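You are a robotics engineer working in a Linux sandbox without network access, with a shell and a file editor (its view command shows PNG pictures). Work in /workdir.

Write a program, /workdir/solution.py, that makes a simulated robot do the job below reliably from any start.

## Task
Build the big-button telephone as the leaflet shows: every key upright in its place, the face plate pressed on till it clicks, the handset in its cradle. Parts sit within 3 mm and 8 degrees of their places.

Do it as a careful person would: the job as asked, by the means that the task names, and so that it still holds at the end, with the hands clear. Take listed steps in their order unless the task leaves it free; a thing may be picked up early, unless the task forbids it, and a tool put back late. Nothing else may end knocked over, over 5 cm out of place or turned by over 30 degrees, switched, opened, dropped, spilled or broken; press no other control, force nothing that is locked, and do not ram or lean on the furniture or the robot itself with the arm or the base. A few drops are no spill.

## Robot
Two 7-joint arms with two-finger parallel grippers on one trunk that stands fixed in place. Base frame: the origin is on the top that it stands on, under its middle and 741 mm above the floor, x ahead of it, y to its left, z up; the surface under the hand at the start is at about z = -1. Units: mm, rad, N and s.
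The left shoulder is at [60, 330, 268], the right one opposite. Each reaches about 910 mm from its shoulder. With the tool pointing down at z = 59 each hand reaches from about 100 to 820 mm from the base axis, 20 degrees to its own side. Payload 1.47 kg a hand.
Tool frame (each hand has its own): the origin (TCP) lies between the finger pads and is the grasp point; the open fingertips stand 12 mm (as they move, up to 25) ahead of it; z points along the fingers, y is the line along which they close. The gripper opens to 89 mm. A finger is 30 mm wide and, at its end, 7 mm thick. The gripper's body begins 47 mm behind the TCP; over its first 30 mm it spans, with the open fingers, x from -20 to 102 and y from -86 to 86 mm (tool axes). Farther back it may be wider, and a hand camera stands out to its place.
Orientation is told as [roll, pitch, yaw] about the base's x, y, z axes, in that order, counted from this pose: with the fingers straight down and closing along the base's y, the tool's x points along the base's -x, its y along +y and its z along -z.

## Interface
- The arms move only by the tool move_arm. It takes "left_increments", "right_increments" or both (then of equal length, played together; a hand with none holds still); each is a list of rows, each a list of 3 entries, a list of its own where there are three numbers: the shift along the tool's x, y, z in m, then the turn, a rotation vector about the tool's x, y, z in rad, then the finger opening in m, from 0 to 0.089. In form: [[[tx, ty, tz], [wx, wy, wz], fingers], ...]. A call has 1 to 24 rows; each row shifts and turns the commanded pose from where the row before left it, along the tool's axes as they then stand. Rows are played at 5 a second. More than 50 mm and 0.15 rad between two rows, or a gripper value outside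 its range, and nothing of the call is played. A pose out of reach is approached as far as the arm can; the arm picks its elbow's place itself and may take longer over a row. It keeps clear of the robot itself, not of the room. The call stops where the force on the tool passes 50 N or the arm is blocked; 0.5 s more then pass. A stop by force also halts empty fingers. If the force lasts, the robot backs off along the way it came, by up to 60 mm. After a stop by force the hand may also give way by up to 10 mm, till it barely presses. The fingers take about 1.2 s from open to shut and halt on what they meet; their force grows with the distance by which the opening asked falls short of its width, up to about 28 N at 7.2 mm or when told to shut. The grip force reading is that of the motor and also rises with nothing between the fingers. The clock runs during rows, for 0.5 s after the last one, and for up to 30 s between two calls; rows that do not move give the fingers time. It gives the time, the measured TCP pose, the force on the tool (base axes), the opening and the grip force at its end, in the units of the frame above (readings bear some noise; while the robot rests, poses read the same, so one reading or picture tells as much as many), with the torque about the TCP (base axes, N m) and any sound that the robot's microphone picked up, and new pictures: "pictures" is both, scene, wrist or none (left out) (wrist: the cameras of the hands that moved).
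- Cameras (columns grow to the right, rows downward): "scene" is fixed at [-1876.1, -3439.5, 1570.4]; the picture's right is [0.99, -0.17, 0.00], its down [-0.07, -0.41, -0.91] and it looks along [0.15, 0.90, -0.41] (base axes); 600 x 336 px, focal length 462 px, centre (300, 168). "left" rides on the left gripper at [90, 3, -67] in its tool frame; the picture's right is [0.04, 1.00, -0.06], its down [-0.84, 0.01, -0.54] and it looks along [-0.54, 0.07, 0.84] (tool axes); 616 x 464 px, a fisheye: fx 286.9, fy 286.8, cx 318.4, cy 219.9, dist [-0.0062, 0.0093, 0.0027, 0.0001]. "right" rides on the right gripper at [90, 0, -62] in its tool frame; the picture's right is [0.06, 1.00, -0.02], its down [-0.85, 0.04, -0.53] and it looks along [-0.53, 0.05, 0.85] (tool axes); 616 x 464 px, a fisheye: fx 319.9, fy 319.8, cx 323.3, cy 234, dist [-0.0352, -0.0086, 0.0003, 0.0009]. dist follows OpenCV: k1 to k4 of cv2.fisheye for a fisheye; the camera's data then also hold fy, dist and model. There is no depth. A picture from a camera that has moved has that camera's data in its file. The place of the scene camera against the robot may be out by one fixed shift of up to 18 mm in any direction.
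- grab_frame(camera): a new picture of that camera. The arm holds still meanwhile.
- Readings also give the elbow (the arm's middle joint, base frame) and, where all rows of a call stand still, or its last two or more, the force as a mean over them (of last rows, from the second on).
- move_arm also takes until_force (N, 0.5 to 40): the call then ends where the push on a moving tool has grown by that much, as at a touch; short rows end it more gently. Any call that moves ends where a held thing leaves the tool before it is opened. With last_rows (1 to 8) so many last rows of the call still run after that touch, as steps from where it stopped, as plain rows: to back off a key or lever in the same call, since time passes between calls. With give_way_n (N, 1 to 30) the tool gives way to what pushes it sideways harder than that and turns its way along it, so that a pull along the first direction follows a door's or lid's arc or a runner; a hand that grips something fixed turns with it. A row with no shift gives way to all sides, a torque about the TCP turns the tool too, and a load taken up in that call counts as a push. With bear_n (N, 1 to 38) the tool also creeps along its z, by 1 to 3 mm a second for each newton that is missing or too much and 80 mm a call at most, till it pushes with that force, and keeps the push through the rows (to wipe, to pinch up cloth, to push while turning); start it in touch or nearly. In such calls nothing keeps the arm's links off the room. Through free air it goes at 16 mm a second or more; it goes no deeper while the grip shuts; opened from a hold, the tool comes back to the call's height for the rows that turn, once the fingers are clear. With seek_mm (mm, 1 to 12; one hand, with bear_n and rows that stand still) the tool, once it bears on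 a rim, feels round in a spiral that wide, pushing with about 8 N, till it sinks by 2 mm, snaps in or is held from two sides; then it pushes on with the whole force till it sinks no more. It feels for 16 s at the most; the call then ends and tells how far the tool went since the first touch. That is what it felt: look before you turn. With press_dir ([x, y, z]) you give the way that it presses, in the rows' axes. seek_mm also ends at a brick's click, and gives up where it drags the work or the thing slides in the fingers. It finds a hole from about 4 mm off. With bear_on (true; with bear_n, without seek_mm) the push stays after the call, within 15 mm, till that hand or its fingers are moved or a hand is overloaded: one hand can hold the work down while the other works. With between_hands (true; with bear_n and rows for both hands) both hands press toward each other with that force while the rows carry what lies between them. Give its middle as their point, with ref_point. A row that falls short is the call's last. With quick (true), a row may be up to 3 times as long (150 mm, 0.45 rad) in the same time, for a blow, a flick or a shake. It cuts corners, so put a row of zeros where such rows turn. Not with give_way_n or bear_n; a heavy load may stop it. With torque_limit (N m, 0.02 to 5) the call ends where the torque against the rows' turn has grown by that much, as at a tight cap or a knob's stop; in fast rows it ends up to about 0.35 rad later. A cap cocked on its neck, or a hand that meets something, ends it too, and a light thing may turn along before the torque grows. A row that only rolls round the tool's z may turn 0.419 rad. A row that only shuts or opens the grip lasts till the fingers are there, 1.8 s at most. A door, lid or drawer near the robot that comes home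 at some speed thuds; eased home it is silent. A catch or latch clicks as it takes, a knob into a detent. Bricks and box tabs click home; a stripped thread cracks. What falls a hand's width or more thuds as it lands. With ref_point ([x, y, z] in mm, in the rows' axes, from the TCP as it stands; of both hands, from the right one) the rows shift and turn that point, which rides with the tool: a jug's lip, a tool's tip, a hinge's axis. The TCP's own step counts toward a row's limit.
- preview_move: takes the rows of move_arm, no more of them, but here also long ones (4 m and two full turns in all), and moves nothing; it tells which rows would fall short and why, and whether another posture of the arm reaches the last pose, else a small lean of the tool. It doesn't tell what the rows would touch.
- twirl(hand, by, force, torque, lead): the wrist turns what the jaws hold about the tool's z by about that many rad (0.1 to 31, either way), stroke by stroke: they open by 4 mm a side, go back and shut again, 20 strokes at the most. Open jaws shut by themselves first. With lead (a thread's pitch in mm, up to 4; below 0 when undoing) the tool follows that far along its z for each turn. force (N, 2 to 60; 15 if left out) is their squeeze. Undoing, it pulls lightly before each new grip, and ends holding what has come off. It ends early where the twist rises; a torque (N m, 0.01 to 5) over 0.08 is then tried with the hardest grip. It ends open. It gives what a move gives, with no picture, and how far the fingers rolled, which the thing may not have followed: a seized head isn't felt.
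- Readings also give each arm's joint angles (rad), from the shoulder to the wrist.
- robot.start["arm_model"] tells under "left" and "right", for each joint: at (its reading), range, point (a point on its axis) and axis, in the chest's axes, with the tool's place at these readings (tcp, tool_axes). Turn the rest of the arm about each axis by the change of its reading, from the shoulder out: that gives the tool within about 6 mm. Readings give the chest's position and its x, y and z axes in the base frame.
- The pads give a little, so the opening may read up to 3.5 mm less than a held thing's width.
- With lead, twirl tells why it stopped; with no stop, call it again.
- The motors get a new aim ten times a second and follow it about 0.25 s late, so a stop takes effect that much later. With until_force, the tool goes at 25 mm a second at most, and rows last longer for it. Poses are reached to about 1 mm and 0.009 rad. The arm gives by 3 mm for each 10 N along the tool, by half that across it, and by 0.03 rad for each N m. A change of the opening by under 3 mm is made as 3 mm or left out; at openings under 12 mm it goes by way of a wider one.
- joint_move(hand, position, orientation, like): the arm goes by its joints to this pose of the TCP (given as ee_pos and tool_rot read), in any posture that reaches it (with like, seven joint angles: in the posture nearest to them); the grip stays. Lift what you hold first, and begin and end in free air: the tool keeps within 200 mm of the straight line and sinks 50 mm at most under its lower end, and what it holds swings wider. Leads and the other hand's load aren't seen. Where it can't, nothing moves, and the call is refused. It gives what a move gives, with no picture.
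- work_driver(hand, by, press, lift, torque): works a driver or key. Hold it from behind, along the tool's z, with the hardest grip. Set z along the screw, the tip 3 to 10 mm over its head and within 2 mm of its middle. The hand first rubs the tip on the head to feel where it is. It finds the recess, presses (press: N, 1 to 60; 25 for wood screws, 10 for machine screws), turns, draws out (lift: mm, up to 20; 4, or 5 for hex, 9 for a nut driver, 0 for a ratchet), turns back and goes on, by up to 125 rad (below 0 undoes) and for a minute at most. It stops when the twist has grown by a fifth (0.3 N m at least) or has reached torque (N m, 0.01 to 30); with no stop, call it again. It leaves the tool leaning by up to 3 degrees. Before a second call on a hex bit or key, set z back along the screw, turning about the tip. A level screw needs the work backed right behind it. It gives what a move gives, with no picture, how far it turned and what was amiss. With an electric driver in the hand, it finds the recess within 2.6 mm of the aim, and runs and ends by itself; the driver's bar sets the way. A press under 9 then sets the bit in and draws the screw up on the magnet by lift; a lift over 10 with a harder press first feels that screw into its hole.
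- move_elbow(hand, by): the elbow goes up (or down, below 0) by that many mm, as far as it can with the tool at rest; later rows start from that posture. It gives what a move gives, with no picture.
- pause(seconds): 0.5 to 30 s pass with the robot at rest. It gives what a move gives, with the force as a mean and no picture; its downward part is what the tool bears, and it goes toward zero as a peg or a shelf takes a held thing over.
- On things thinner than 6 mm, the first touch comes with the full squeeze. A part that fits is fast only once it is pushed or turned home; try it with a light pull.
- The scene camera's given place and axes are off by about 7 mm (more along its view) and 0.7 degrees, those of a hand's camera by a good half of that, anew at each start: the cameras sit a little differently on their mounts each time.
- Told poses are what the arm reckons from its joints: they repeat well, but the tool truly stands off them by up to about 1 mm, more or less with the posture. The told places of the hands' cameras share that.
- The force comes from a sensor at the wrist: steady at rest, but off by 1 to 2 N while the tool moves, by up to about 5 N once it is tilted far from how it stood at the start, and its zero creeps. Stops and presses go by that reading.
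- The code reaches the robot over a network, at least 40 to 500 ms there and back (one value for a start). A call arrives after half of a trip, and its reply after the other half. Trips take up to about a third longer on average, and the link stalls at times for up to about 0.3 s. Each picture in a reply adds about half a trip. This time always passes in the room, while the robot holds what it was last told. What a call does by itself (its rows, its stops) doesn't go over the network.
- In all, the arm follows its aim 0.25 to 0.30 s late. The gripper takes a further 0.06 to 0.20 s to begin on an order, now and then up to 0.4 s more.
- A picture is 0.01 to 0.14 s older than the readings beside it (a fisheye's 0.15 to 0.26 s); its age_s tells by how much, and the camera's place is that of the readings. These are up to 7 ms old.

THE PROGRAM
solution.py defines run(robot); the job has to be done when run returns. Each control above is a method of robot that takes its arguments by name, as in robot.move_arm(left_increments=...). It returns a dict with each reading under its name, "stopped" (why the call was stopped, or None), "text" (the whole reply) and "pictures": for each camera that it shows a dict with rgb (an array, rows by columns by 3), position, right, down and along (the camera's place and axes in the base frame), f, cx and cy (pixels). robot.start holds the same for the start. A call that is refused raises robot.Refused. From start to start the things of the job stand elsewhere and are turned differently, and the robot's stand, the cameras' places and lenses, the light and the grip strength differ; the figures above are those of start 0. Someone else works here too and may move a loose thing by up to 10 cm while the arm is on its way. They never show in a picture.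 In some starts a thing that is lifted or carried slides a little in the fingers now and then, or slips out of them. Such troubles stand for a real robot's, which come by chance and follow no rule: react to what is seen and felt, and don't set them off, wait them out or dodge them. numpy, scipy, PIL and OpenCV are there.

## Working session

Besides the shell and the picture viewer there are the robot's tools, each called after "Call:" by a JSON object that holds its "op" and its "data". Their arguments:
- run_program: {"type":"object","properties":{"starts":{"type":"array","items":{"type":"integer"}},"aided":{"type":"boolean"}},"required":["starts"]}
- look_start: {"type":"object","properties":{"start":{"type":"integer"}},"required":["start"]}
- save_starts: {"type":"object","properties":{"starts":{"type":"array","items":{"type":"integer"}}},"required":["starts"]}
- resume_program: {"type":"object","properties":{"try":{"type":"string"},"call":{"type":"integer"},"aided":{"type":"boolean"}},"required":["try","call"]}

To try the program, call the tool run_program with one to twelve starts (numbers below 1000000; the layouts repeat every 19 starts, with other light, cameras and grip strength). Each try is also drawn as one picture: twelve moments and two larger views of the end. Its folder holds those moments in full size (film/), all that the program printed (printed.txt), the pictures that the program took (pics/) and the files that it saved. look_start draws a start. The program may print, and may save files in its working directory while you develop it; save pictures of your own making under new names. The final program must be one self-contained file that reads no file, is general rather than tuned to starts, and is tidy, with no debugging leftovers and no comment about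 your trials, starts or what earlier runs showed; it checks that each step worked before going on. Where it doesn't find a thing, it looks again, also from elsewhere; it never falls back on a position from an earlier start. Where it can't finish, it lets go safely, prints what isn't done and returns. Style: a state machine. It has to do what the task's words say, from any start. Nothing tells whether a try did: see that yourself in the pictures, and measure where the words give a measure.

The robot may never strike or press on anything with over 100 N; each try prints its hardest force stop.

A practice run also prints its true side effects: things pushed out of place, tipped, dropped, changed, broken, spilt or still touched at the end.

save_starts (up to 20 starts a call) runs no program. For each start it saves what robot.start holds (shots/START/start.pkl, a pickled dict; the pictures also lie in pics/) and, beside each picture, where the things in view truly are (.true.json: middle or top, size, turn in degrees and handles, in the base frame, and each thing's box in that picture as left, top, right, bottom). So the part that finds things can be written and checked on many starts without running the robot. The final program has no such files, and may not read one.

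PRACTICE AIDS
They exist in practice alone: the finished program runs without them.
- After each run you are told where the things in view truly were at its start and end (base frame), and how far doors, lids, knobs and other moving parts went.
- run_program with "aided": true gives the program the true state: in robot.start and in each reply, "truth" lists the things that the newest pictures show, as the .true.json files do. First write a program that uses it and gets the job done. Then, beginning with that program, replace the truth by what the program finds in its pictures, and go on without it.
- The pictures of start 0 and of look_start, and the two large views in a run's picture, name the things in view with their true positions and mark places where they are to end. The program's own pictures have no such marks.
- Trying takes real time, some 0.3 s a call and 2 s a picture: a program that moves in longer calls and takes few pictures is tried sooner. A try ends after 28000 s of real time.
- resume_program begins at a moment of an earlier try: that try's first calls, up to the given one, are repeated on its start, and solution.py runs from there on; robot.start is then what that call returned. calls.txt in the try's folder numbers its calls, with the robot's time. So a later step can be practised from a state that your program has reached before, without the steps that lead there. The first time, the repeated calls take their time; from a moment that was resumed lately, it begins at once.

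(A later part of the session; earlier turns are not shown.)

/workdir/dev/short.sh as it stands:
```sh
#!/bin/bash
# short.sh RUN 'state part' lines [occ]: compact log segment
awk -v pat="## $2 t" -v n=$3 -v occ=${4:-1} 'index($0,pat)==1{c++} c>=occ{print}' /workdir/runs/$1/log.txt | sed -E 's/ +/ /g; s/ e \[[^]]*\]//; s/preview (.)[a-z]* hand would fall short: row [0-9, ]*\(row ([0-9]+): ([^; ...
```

Call:
{"op": "run_program", "data": {"starts": [6004,6024,6044,6064,6084,6104,6125,6146]}}

```text
start 6004: the program ran to its end; ended at 850 s after 520 calls; force stops 0; side effects: none; picture: runs/041_start6004/film.png
truly, at the start (base frame, mm): telephone circuit board middle [476.0, -147.0, 17.0], turned -19.0 degrees; display module middle [397.0, -328.0, 16.0], turned -27.0 degrees; speaker capsule middle [470.0, 373.0, 12.0], turned 16.0 degrees; one keycap middle [539.0, -314.0, 12.0], turned 22.0 degrees; two keycap middle [265.0, -230.0, 14.0], turned -93.0 degrees; three keycap middle [392.0, -199.0, 14.0], turned 173.0 degrees; four keycap middle [262.0, -369.0, 14.0], turned 69.0 degrees; five keycap middle [316.0, -86.0, 14.0], turned 67.0 degrees; six keycap middle [290.0, -151.0, 14.0], turned -22.0 degrees; seven keycap middle [230.0, -323.0, 14.0], turned 142.0 degrees; eight keycap middle [417.0, -71.0, 14.0], turned 132.0 degrees; nine keycap middle [185.0, -69.0, 6.0], turned 90.0 degrees; star keycap middle [393.0, -159.0, 14.0], turned 108.0 degrees; zero keycap middle [337.0, -154.0, 14.0], turned -93.0 degrees; hash keycap middle [219.0, -207.0, 14.0], turned -108.0 degrees; cordless handset middle [353.0, 469.0, 27.0], turned -70.0 degrees
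truly, at the end (base frame, mm): display module middle [389.0, 47.0, 27.0], turned 91.0 degrees; speaker capsule middle [332.0, 148.0, 34.0], turned -19.0 degrees; one keycap middle [337.0, 79.0, 36.0], turned -89.0 degrees; two keycap middle [337.0, 46.0, 36.0], turned -89.0 degrees; three keycap middle [339.0, 14.0, 36.0], turned -89.0 degrees; four keycap middle [312.0, 78.0, 36.0], turned -89.0 degrees; five keycap middle [313.0, 47.0, 36.0], turned -89.0 degrees; six keycap middle [313.0, 15.0, 36.0], turned -89.0 degrees; seven keycap middle [287.0, 77.0, 36.0], turned -89.0 degrees; eight keycap middle [288.0, 45.0, 36.0], turned -89.0 degrees; nine keycap middle [288.0, 14.0, 36.0], turned -89.0 degrees; star keycap middle [262.0, 77.0, 36.0], turned -89.0 degrees; zero keycap middle [263.0, 45.0, 36.0], turned -89.0 degrees; hash keycap middle [263.0, 13.0, 36.0], turned -89.0 degrees; cordless handset middle [332.0, 149.0, 41.0], turned -89.0 degrees; face plate middle [334.0, 47.0, 37.0], turned -89.0 degrees

start 6024: the program ran to its end; ended at 915 s after 561 calls; force stops 0; side effects: none; picture: runs/041_start6024/film.png
truly, at the start (base frame, mm): telephone circuit board middle [462.0, -174.0, 17.0], turned 93.0 degrees; display module middle [411.0, -297.0, 15.0], turned -170.0 degrees; speaker capsule middle [536.0, 252.0, 11.0], turned -141.0 degrees; one keycap middle [179.0, -285.0, 13.0], turned 88.0 degrees; two keycap middle [478.0, -359.0, 13.0], turned 76.0 degrees; three keycap middle [265.0, -285.0, 13.0], turned 43.0 degrees; four keycap middle [310.0, -238.0, 13.0], turned -42.0 degrees; five keycap middle [361.0, -391.0, 13.0], turned -122.0 degrees; six keycap middle [454.0, -89.0, 13.0], turned -59.0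 degrees; seven keycap middle [102.0, -174.0, 5.0], turned 29.0 degrees; eight keycap middle [302.0, -163.0, 13.0], turned 122.0 degrees; nine keycap middle [203.0, -105.0, 13.0], turned 85.0 degrees; star keycap middle [217.0, -380.0, 13.0], turned -125.0 degrees; zero keycap middle [406.0, -202.0, 13.0], turned 133.0 degrees; hash keycap middle [479.0, 149.0, 13.0], turned 11.0 degrees; cordless handset middle [442.0, 360.0, 26.0], turned -94.0 degrees
truly, at the end (base frame, mm): telephone circuit board middle [391.0, -14.0, 20.0], turned -97.0 degrees; display module middle [392.0, -14.0, 26.0], turned -97.0 degrees; speaker capsule middle [351.0, 90.0, 32.0], turned -178.0 degrees; one keycap middle [347.0, 22.0, 34.0], turned -97.0 degrees; two keycap middle [343.0, -8.0, 34.0], turned -97.0 degrees; three keycap middle [340.0, -39.0, 34.0], turned -97.0 degrees; four keycap middle [323.0, 25.0, 34.0], turned -97.0 degrees; five keycap middle [320.0, -5.0, 34.0], turned -97.0 degrees; six keycap middle [316.0, -35.0, 34.0], turned -97.0 degrees; seven keycap middle [299.0, 28.0, 34.0], turned -97.0 degrees; eight keycap middle [296.0, -3.0, 34.0], turned -97.0 degrees; nine keycap middle [292.0, -33.0, 34.0], turned -97.0 degrees; star keycap middle [275.0, 31.0, 34.0], turned -97.0 degrees; zero keycap middle [272.0, 0.0, 34.0], turned -97.0 degrees; hash keycap middle [268.0, -30.0, 34.0], turned -97.0 degrees; cordless handset middle [351.0, 91.0, 39.0], turned -97.0 degrees

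start 6044: the program ran to its end; ended at 877 s after 554 calls; force stops 0; side effects: none; picture: runs/041_start6044/film.png
truly, at the start (base frame, mm): telephone circuit board middle [501.0, -78.0, 12.0], turned -89.0 degrees; display module middle [556.0, -211.0, 9.0], turned 176.0 degrees; speaker capsule middle [483.0, 427.0, 5.0], turned 31.0 degrees; one keycap middle [521.0, -293.0, 7.0], turned 36.0 degrees; two keycap middle [248.0, -199.0, 7.0], turned 117.0 degrees; three keycap middle [462.0, 135.0, 7.0], turned 105.0 degrees; four keycap middle [243.0, -268.0, 7.0], turned -30.0 degrees; five keycap middle [304.0, -310.0, 7.0], turned -22.0 degrees; six keycap middle [325.0, -22.0, 7.0], turned -178.0 degrees; seven keycap middle [278.0, -98.0, 7.0], turned -151.0 degrees; eight keycap middle [379.0, -98.0, 7.0], turned -131.0 degrees; nine keycap middle [152.0, 25.0, -1.0], turned -149.0 degrees; star keycap middle [364.0, -245.0, 7.0], turned 108.0 degrees; zero keycap middle [403.0, -35.0, 7.0], turned -177.0 degrees; hash keycap middle [152.0, -171.0, -1.0], turned 8.0 degrees; cordless handset middle [319.0, 486.0, 21.0], turned -85.0 degrees
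truly, at the end (base frame, mm): telephone circuit board middle [398.0, 105.0, 15.0], turned -86.0 degrees; display module middle [398.0, 105.0, 21.0], turned -86.0 degrees; speaker capsule middle [336.0, 207.0, 27.0], turned -23.0 degrees; one keycap middle [344.0, 135.0, 30.0], turned -86.0 degrees; two keycap middle [346.0, 102.0, 30.0], turned -86.0 degrees; three keycap middle [349.0, 69.0, 30.0], turned -86.0 degrees; four keycap middle [319.0, 133.0, 30.0], turned -86.0 degrees; five keycap middle [321.0, 100.0, 30.0], turned -86.0 degrees; six keycap middle [323.0, 67.0, 30.0], turned -86.0 degrees; seven keycap middle [293.0, 131.0, 30.0], turned -86.0 degrees; eight keycap middle [295.0, 99.0, 30.0], turned -86.0 degrees; nine keycap middle [297.0, 66.0, 30.0], turned -86.0 degrees; star keycap middle [267.0, 130.0, 30.0], turned -86.0 degrees; zero keycap middle [269.0, 97.0, 30.0], turned -86.0 degrees; hash keycap middle [271.0, 64.0, 30.0], turned -86.0 degrees; cordless handset middle [336.0, 206.0, 35.0], turned -86.0 degrees

start 6064: the program ran to its end; ended at 932 s after 571 calls; force stops 0; side effects: none; picture: runs/041_start6064/film.png
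truly, at the start (base frame, mm): telephone circuit board middle [495.0, -150.0, 14.0], turned -167.0 degrees; display module middle [389.0, -172.0, 11.0], turned -13.0 degrees; speaker capsule middle [477.0, 301.0, 7.0], turned 148.0 degrees; one keycap middle [265.0, -341.0, 9.0], turned -39.0 degrees; two keycap middle [222.0, -212.0, 9.0], turned 127.0 degrees; three keycap middle [441.0, -103.0, 9.0], turned 169.0 degrees; four keycap middle [199.0, -335.0, 6.0], turned 116.0 degrees; five keycap middle [401.0, -294.0, 9.0], turned 47.0 degrees; six keycap middle [224.0, -71.0, 9.0], turned 131.0 degrees; seven keycap middle [481.0, 29.0, 9.0], turned 179.0 degrees; eight keycap middle [320.0, -203.0, 9.0], turned -24.0 degrees; nine keycap middle [475.0, -340.0, 9.0], turned 57.0 degrees; star keycap middle [487.0, 92.0, 9.0], turned -13.0 degrees; zero keycap middle [162.0, -244.0, 1.0], turned -99.0 degrees; hash keycap middle [405.0, -76.0, 9.0], turned 150.0 degrees; cordless handset middle [351.0, 401.0, 23.0], turned 96.0 degrees
truly, at the end (base frame, mm): telephone circuit board middle [406.0, 40.0, 17.0], turned -91.0 degrees; display module middle [406.0, 40.0, 23.0], turned 89.0 degrees; speaker capsule middle [350.0, 146.0, 29.0], turned 104.0 degrees; one keycap middle [354.0, 73.0, 32.0], turned -91.0 degrees; two keycap middle [354.0, 41.0, 32.0], turned -90.0 degrees; three keycap middle [354.0, 8.0, 32.0], turned -90.0 degrees; four keycap middle [328.0, 74.0, 32.0], turned -91.0 degrees; five keycap middle [328.0, 42.0, 32.0], turned -91.0 degrees; six keycap middle [328.0, 9.0, 32.0], turned -91.0 degrees; seven keycap middle [303.0, 75.0, 32.0], turned -91.0 degrees; eight keycap middle [302.0, 42.0, 32.0], turned -90.0 degrees; nine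 keycap middle [302.0, 9.0, 32.0], turned -91.0 degrees; star keycap middle [277.0, 75.0, 32.0], turned -90.0 degrees; zero keycap middle [276.0, 41.0, 32.0], turned -90.0 degrees; hash keycap middle [276.0, 9.0, 32.0], turned -91.0 degrees; cordless handset middle [350.0, 146.0, 36.0], turned 89.0 degrees

start 6084: the program ran to its end; ended at 813 s after 534 calls; force stops 0; side effects: none; picture: runs/041_start6084/film.png
truly, at the start (base frame, mm): telephone circuit board middle [444.0, -197.0, 12.0], turned -58.0 degrees; display module middle [465.0, -376.0, 9.0], turned 78.0 degrees; speaker capsule middle [486.0, 251.0, 6.0], turned 65.0 degrees; one keycap middle [228.0, -87.0, 7.0], turned 80.0 degrees; two keycap middle [249.0, -360.0, 7.0], turned -23.0 degrees; three keycap middle [409.0, -104.0, 7.0], turned 43.0 degrees; four keycap middle [410.0, -402.0, 7.0], turned 168.0 degrees; five keycap middle [195.0, -301.0, 7.0], turned 67.0 degrees; six keycap middle [343.0, -185.0, 7.0], turned 171.0 degrees; seven keycap middle [493.0, -61.0, 7.0], turned -179.0 degrees; eight keycap middle [202.0, -251.0, 7.0], turned 2.0 degrees; nine keycap middle [309.0, -304.0, 7.0], turned -78.0 degrees; star keycap middle [204.0, -367.0, 7.0], turned 17.0 degrees; zero keycap middle [78.0, -173.0, 0.0], turned -171.0 degrees; hash keycap middle [311.0, -178.0, 7.0], turned -100.0 degrees; cordless handset middle [370.0, 361.0, 20.0], turned 76.0 degrees
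truly, at the end (base frame, mm): display module middle [398.0, -3.0, 20.0], turned 82.0 degrees; speaker capsule middle [356.0, 100.0, 26.0], turned 29.0 degrees; one keycap middle [352.0, 34.0, 28.0], turned -97.0 degrees; two keycap middle [348.0, 3.0, 29.0], turned -97.0 degrees; three keycap middle [345.0, -28.0, 28.0], turned -97.0 degrees; four keycap middle [328.0, 37.0, 28.0], turned -97.0 degrees; five keycap middle [325.0, 6.0, 28.0], turned -97.0 degrees; six keycap middle [321.0, -25.0, 28.0], turned -97.0 degrees; seven keycap middle [305.0, 39.0, 28.0], turned -97.0 degrees; eight keycap middle [301.0, 9.0, 28.0], turned -97.0 degrees; nine keycap middle [297.0, -22.0, 28.0], turned -97.0 degrees; star keycap middle [280.0, 42.0, 29.0], turned -97.0 degrees; zero keycap middle [277.0, 12.0, 28.0], turned -98.0 degrees; hash keycap middle [273.0, -19.0, 28.0], turned -98.0 degrees; cordless handset middle [356.0, 100.0, 33.0], turned 83.0 degrees; face plate middle [345.0, 4.0, 29.0], turned -98.0 degrees

start 6104: the program ran to its end; ended at 849 s after 556 calls; force stops 0; side effects: none; picture: runs/041_start6104/film.png
truly, at the start (base frame, mm): telephone circuit board middle [479.0, -116.0, 11.0], turned -93.0 degrees; display module middle [465.0, -305.0, 8.0], turned 36.0 degrees; speaker capsule middle [475.0, 360.0, 5.0], turned 4.0 degrees; one keycap middle [459.0, 37.0, 6.0], turned -66.0 degrees; two keycap middle [319.0, -49.0, 6.0], turned 163.0 degrees; three keycap middle [394.0, -207.0, 6.0], turned -19.0 degrees; five keycap middle [509.0, -212.0, 6.0], turned 55.0 degrees; six keycap middle [489.0, -15.0, 6.0], turned 123.0 degrees; seven keycap middle [200.0, -146.0, 6.0], turned 110.0 degrees; eight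 keycap middle [467.0, 185.0, 6.0], turned 64.0 degrees; star keycap middle [312.0, -167.0, 6.0], turned 5.0 degrees; hash keycap middle [132.0, -225.0, -2.0], turned 81.0 degrees; cordless handset middle [345.0, 500.0, 20.0], turned -69.0 degrees; face plate middle [311.0, 316.0, 15.0], turned -88.0 degrees; telephone base middle [330.0, 106.0, 16.0], turned -90.0 degrees; telephone leaflet middle [633.0, 133.0, 119.0], turned -89.0 degrees
truly, at the end (base frame, mm): telephone circuit board middle [386.0, 71.0, 14.0], turned -90.0 degrees; display module middle [387.0, 71.0, 20.0], turned 90.0 degrees; speaker capsule middle [330.0, 175.0, 26.0], turned -39.0 degrees; one keycap middle [335.0, 104.0, 29.0], turned -90.0 degrees; two keycap middle [334.0, 71.0, 29.0], turned -90.0 degrees; three keycap middle [335.0, 38.0, 29.0], turned -90.0 degrees; four keycap middle [309.0, 103.0, 29.0], turned -90.0 degrees; five keycap middle [309.0, 70.0, 29.0], turned -90.0 degrees; six keycap middle [309.0, 38.0, 29.0], turned -90.0 degrees; seven keycap middle [283.0, 103.0, 29.0], turned -90.0 degrees; eight keycap middle [283.0, 70.0, 29.0], turned -90.0 degrees; nine keycap middle [283.0, 38.0, 29.0], turned -90.0 degrees; star keycap middle [257.0, 103.0, 29.0], turned -90.0 degrees; zero keycap middle [258.0, 70.0, 29.0], turned -90.0 degrees; hash keycap middle [258.0, 37.0, 29.0], turned -90.0 degrees; cordless handset middle [329.0, 175.0, 34.0], turned -90.0 degrees

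start 6125: the program ran to its end; ended at 1036 s after 540 calls; force stops 0; side effects: none; picture: runs/041_start6125/film.png
truly, at the start (base frame, mm): telephone circuit board middle [464.0, -160.0, 11.0], turned 88.0 degrees; display module middle [483.0, -361.0, 8.0], turned -13.0 degrees; speaker capsule middle [422.0, 248.0, 5.0], turned -113.0 degrees; one keycap middle [244.0, -308.0, 6.0], turned 125.0 degrees; two keycap middle [349.0, -284.0, 6.0], turned -12.0 degrees; three keycap middle [197.0, -105.0, 6.0], turned 81.0 degrees; four keycap middle [260.0, -250.0, 6.0], turned -70.0 degrees; five keycap middle [446.0, -19.0, 6.0], turned -179.0 degrees; six keycap middle [321.0, -379.0, 6.0], turned 48.0 degrees; seven keycap middle [394.0, -80.0, 6.0], turned 22.0 degrees; eight keycap middle [352.0, -79.0, 6.0], turned -177.0 degrees; nine keycap middle [227.0, -199.0, 6.0], turned 3.0 degrees; star keycap middle [447.0, 70.0, 6.0], turned 67.0 degrees; zero keycap middle [265.0, -371.0, 6.0], turned -124.0 degrees; hash keycap middle [409.0, -320.0, 6.0], turned -62.0 degrees; cordless handset middle [380.0, 406.0, 19.0], turned -89.0 degrees
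truly, at the end (base frame, mm): display module middle [358.0, 25.0, 20.0], turned 95.0 degrees; speaker capsule middle [295.0, 120.0, 26.0], turned -121.0 degrees; one keycap middle [305.0, 52.0, 28.0], turned -85.0 degrees; two keycap middle [307.0, 20.0, 28.0], turned -85.0 degrees; three keycap middle [310.0, -11.0, 28.0], turned -85.0 degrees; four keycap middle [280.0, 50.0, 28.0], turned -85.0 degrees; five keycap middle [283.0, 18.0, 28.0], turned -85.0 degrees; six keycap middle [286.0, -12.0, 28.0], turned -85.0 degrees; seven keycap middle [255.0, 48.0, 28.0], turned -85.0 degrees; eight keycap middle [258.0, 17.0, 28.0], turned -85.0 degrees; nine keycap middle [261.0, -15.0, 28.0], turned -85.0 degrees; star keycap middle [231.0, 45.0, 28.0], turned -85.0 degrees; zero keycap middle [233.0, 14.0, 28.0], turned -85.0 degrees; hash keycap middle [236.0, -17.0, 28.0], turned -85.0 degrees; cordless handset middle [295.0, 120.0, 33.0], turned -85.0 degrees; face plate middle [304.0, 20.0, 29.0], turned -85.0 degrees

start 6146: the program ran to its end; ended at 957 s after 536 calls; force stops 0; side effects: none; picture: runs/041_start6146/film.png
truly, at the start (base frame, mm): telephone circuit board middle [450.0, -131.0, 11.0], turned 82.0 degrees; display module middle [440.0, -241.0, 8.0], turned 128.0 degrees; speaker capsule middle [497.0, 305.0, 5.0], turned -159.0 degrees; one keycap middle [517.0, -387.0, -1.0], turned -155.0 degrees; two keycap middle [241.0, -309.0, 6.0], turned -114.0 degrees; three keycap middle [453.0, 4.0, 6.0], turned -14.0 degrees; four keycap middle [88.0, -193.0, -1.0], turned -160.0 degrees; five keycap middle [183.0, -58.0, 6.0], turned -46.0 degrees; six keycap middle [280.0, -358.0, 6.0], turned 138.0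 degrees; seven keycap middle [301.0, -157.0, 6.0], turned 116.0 degrees; eight keycap middle [366.0, -78.0, 6.0], turned -116.0 degrees; nine keycap middle [210.0, -165.0, 6.0], turned -54.0 degrees; star keycap middle [468.0, 74.0, 6.0], turned -129.0 degrees; zero keycap middle [89.0, -145.0, -1.0], turned -154.0 degrees; hash keycap middle [311.0, -326.0, 6.0], turned -39.0 degrees; cordless handset middle [296.0, 485.0, 16.0], turned -67.0 degrees
truly, at the end (base frame, mm): telephone circuit board middle [365.0, 46.0, 13.0], turned -90.0 degrees; display module middle [365.0, 46.0, 19.0], turned 90.0 degrees; speaker capsule middle [312.0, 144.0, 25.0], turned 174.0 degrees; one keycap middle [316.0, 77.0, 27.0], turned -90.0 degrees; two keycap middle [316.0, 46.0, 28.0], turned -90.0 degrees; three keycap middle [316.0, 15.0, 27.0], turned -90.0 degrees; four keycap middle [292.0, 77.0, 27.0], turned -90.0 degrees; five keycap middle [292.0, 46.0, 27.0], turned -90.0 degrees; six keycap middle [292.0, 15.0, 27.0], turned -90.0 degrees; seven keycap middle [268.0, 77.0, 27.0], turned -90.0 degrees; eight keycap middle [268.0, 46.0, 27.0], turned -90.0 degrees; nine keycap middle [267.0, 15.0, 27.0], turned -90.0 degrees; star keycap middle [244.0, 77.0, 27.0], turned -90.0 degrees; zero keycap middle [243.0, 46.0, 27.0], turned -90.0 degrees; hash keycap middle [243.0, 16.0, 27.0], turned -90.0 degrees; cordless handset middle [312.0, 145.0, 32.0], turned -90.0 degrees
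```

```bash
cd /workdir && export OMP_NUM_THREADS=1 OPENBLAS_NUM_THREADS=1 && python3 dev/summ.py '041*'
```

```text
== 041_start6004 withdraw  t847.3 cpu 68 real 1261 | felt 0.1 0.4 | cal 0.91 0.94 0.76 | previews 0 | nudges  | wedged  | aside
== 041_start6024 withdraw  t911.5 cpu 87 real 1320 | felt -0.4 0.3 | cal 0.88 0.95 0.82 | previews 0 | nudges  | wedged  | aside
    odd: 6 pick 0.60; 6 hold 0.65 [0.6 0.5 0.7] 2; 9 pick 0.66; 9 check 0.66
== 041_start6044 withdraw  t874.1 cpu 67 real 1392 | felt 1.0 0.8 | cal 0.94 0.94 0.81 | previews 0 | nudges 3:1  | wedged  | aside
== 041_start6064 withdraw  t929.0 cpu 70 real 1414 | felt -0.2 0.8 | cal 0.93 0.93 0.76 | previews 0 | nudges  | wedged  | aside 4
    ! key 7, pick: the fingers met something 
== 041_start6084 withdraw  t809.6 cpu 63 real 1273 | felt 1.1 0.1 | cal 0.92 0.95 0.78 | previews 3 | nudges  | wedged  | aside
== 041_start6104 withdraw  t846.5 cpu 69 real 1298 | felt 0.5 0.5 | cal 0.91 0.94 0.75 | previews 0 | nudges  | wedged  | aside 9
== 041_start6125 withdraw  t1032.0 cpu 71 real 1545 | felt 0.2 0.1 | cal 0.90 0.94 0.76 | previews 0 | nudges  | wedged  | aside
    ! key 3, insert: it is caught in the housing 
== 041_start6146 withdraw  t952.7 cpu 74 real 1411 | felt 0.2 0.7 | cal 0.97 0.94 0.79 | previews 0 | nudges  | wedged  | aside
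    odd: 1 pick 0.02
    ! key 1, pick: it has moved 
```

```bash
cd /workdir && ls && ls src dev && wc -l src/* && dev/short.sh 041_start6125 "insert key 3" 40
```

```text
__pycache__
dev
pics
runs
shots
solution.py
src
start0
view
dev:
brief.sh
build.sh
cal5.pkl
data.py
dims.py
drops.py
drops_big.py
dsum.sh
ed.py
ends.py
fit0.py
fit1.py
fit2.py
fit3.py
legends.py
log.sh
m.py
mont.py
moves.py
mv.sh
near.py
ob.sh
off.py
presses.py
pushes.py
res_over.py
resume.py
seeks.py
seg.sh
short.sh
summ.py
t_basin.py
t_check.py
t_chk.py
t_cover.py
t_depth.py
t_disp.py
t_false.py
t_find.py
t_gal.py
t_insp.py
t_keys.py
t_keys2.py
t_meas.py
t_meas2.py
t_miss.py
t_near.py
t_over.py
t_pair.py
t_patch.py
t_plan.py
t_replay.py
t_rough.py
t_sil.py
t_tum.py
trace.py
tum.py
vis.py
x1.py
x2.py
x3.py
x4.py
x5.py
x6.py
x7.py
xlib.py

src:
10_geometry.py
20_arm.py
30_vision.py
40_housing.py
45_parts.py
47_tumbled.py
50_bench.py
60_pilot.py
70_machine.py
   151 src/10_geometry.py
   211 src/20_arm.py
   214 src/30_vision.py
    76 src/40_housing.py
   422 src/45_parts.py
    98 src/47_tumbled.py
   195 src/50_bench.py
   235 src/60_pilot.py
   529 src/70_machine.py
  2131 total
## insert key 3 t385.1
 mv l t386.8 n3 [310.4 -11.1 66.7] rot [-0.1 -0.4 4.4] F [0.2 0.6 0.4] w 25.7 28.0 q [ 0.7 0.1 0.3 2.4 -0.1 0.6 -2.1] 
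 mv l t388.2 n2 [310.4 -11.1 66.6] rot [-0.1 -0.4 4.9] F [0.2 0.6 0.2] w 25.7 28.0 q [ 0.8 0.1 0.1 2.4 -0. 0.6 -2.1] 
 over [ 0.05 -0.38 13.5 ] [-0.13 0.12 0.12] entry 9.7 rest 6.2
 mv l t389.9 n3 [310.3 -11. 61.7] rot [-0.1 -0.4 4.9] F [-0.1 0.9 0.7] w 25.7 27.8 q [ 0.8 0.1 0.1 2.4 -0. 0.6 -2.1] {'until_force': 5.0} stopped in row 3 (left hand): th
 height 8.6 [-0.1 0.9 0.7]
 mv l t391.8 n5 [310.1 -10.9 61.5] rot [-0.1 -0.5 4.9] F [0.5 0.7 2. ] w 25.7 27.6 q [ 0.8 0.1 0.1 2.4 -0. 0.6 -2.1] {'bear_n': 6.0, 'give_way_n': 1.0} 
 height after push 8.4 [0.5 0.7 2. ] [-0.19 -0.1 8.4 ]
 mv l t393.3 n1 [309.7 -10.3 60.8] rot [ 0.3 -0.3 4.9] F [ 1.1 -0.4 -2.2] w 25.7 28.1 q [ 0.8 0.1 0.1 2.4 -0.1 0.6 -2.1] 
 mv l t394.4 n1 [309.6 -10.3 60.9] rot [ 0.2 -0.3 4.9] F [ 1. -0.2 -2.6] w 25.7 28.0 q [ 0.8 0.1 0.1 2.4 -0. 0.6 -2.1] 
 mv l t396.8 n5 [309.7 -9.6 63.3] rot [ 0.2 -0.3 4.9] F [ 0. 0.6 -0.1] w 42.0 0.0 q [ 0.8 0.1 0.1 2.4 -0. 0.6 -2.1] {'give_way_n': 1.5} 
 mv l t397.9 n1 [309.5 -9.9 66.3] rot [ 0.2 -0.3 4.9] F [0.4 0.9 0.2] w 42.0 0.1 q [ 0.8 0.1 0.1 2.4 -0. 0.6 -2.1] 
 mv l t399.2 n2 [309.5 -9.8 74.8] rot [ 0.2 -0.4 4.9] F [0.3 0.7 0. ] w 42.0 0.0 q [ 0.8 0.1 0.1 2.4 -0. 0.6 -2.1] 
key 3, insert: it is caught in the housing
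## regroup key 3 t399.2
## inspect key 3 t399.2
## locate key 3 t399.2
 mv l t402.5 n9 [ 309.7 -139.2 71.6] rot [ 0.1 20.2 -36.2] F [0.4 0.8 0. ] w 88.7 0.0 q [ 0.8 0.7 0.3 1.6 -0. 1.3 -2.7] 
 view 35 
 mv l t409.0 n24 [384.1 53.3 71.2] rot [ -0.3 20.2 116.3] F [0.3 0.4 0.3] w 88.7 0.1 q [ 0.7 0. 0. 2.6 0.7 0.2 -1. ] 
 view 36 
 mv l t414.1 n17 [324.8 85.1 71.6] rot [-0.2 20. 11.4] F [ 0.3 0.7 -0.1] w 88.7 0.0 q [ 0.6 0.1 0. 2.4 0.3 0.9 -2.6] 
 view 37 
 tumbled [0.53 0.78 0.46] [0.96 0.99] (310.2, -9.6, 28.9) yaw -85.0 tilt 0.4 
## press key 3 t414.1
 mv l t424.2 n6 [309.9 -10.7 84.8] rot [ 0.1 -0.1 4.8] F [ 0.2 0.7 -0.2] w 0.0 8.5 q [ 0.8 0.1 0.1 2.4 -0. 0.7 -2.1] 
 mv l t425.3 n1 [310. -10.6 84.8] rot [ 0.1 -0.1 4.8] F [ 0.4 0.9 -0.1] w 0.0 22.6 q [ 0.8 0.1 0.1 2.4 -0. 0.7 -2.1] 
 mv l t427.6 n8 [309.9 -10.7 65.4] rot [ 0.2 -0.1 4.8] F [0. 0.5 0.3] w 0.0 23.0 q [ 0.9 0.1 0.1 2.4 -0. 0.6 -2.1] {'until_force': 3.0} stopped in row 6 (left hand): the 
 mv l t429.5 n5 [310.3 -11.4 62.3] rot [-0.1 -0.3 4.8] F [0.1 1.7 7.8] w 0.0 21.6 q [ 0.9 0.1 0.1 2.4 -0. 0.6 -2.1] {'bear_n': np.float64(10.0), 'give_way_n': 1.0} 
 mv l t431.4 n5 [310.7 -11.3 58.9] rot [-0.3 -0.1 4.8] F [-0.3 2. 15.7] w 0.0 21.8 q [ 0.9 0.1 0.1 2.4 -0. 0.6 -2.1] {'bear_n': np.float64(18.0), 'give_way_n': 1.0} 
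 mv l t433.4 n5 [310.6 -10.8 58.5] rot [-0.6 -0.3 4.8] F [ 0.1 1.6 20.3] w 0.0 22.0 q [ 0.9 0.1 0.1 2.4 -0. 0.6 -2.1] {'bear_n': 22.0, 'give_way_n': 1.0} 
 press [ 6.9 3.8 0.4 -0. ] [ 0.1 1.6 20.3] False
 mv l t435.3 n5 [310.4 -10.7 58.9] rot [-0.5 -0.2 4.8] F [ 0.4 -0.8 12.3] w 0.0 22.1 q [ 0.9 0.1 0.1 2.4 -0. 0.6 -2.1] {'bear_n': 11.0, 'give_way_n': 1.0} 
 mv l t437.2 n5 [310. -10.3 59. ] rot [-0.1 0. 4.8] F [0.3 0.3 6.5] w 0.0 21.6 q [ 0.9 0.1 0.1 2.4 -0. 0.6 -2.1] {'bear_n': 5.0, 'give_way_n': 1.0} 
 mv l t439.1 n5 [309.1 -8.7 59. ] rot [0.3 0.2 4.8] F [0. 0.3 1.1] w 0.0 21.7 q [ 0.9 0.1 0.1 2.4 -0. 0.6 -2.1] {'bear_n': 1.0, 'give_way_n': 1.0} 
 mv l t440.5 n1 [308.4 -8.4 73.7] rot [0.2 0.2 4.8] F [0. 0.9 0. ] w 0.0 22.3 q [ 0.9 0.1 0.1 2.4 -0. 0.6 -2.1] 
## check key 3 t440.5
 mv l t442.2 n4 [309.2 -9.2 95.7] rot [0.3 0.2 4.8] F [0.1 0.7 0.3] w 60.4 0.2 q [ 0.9 0.1 0.1 2.4 -0. 0.7 -2.1] 
 view 38 
 refit 0.96 (300.6, 54.4, 20.5) yaw -85.2 tilt 0.0 [-0.34 0.04 -0.11] 288
```

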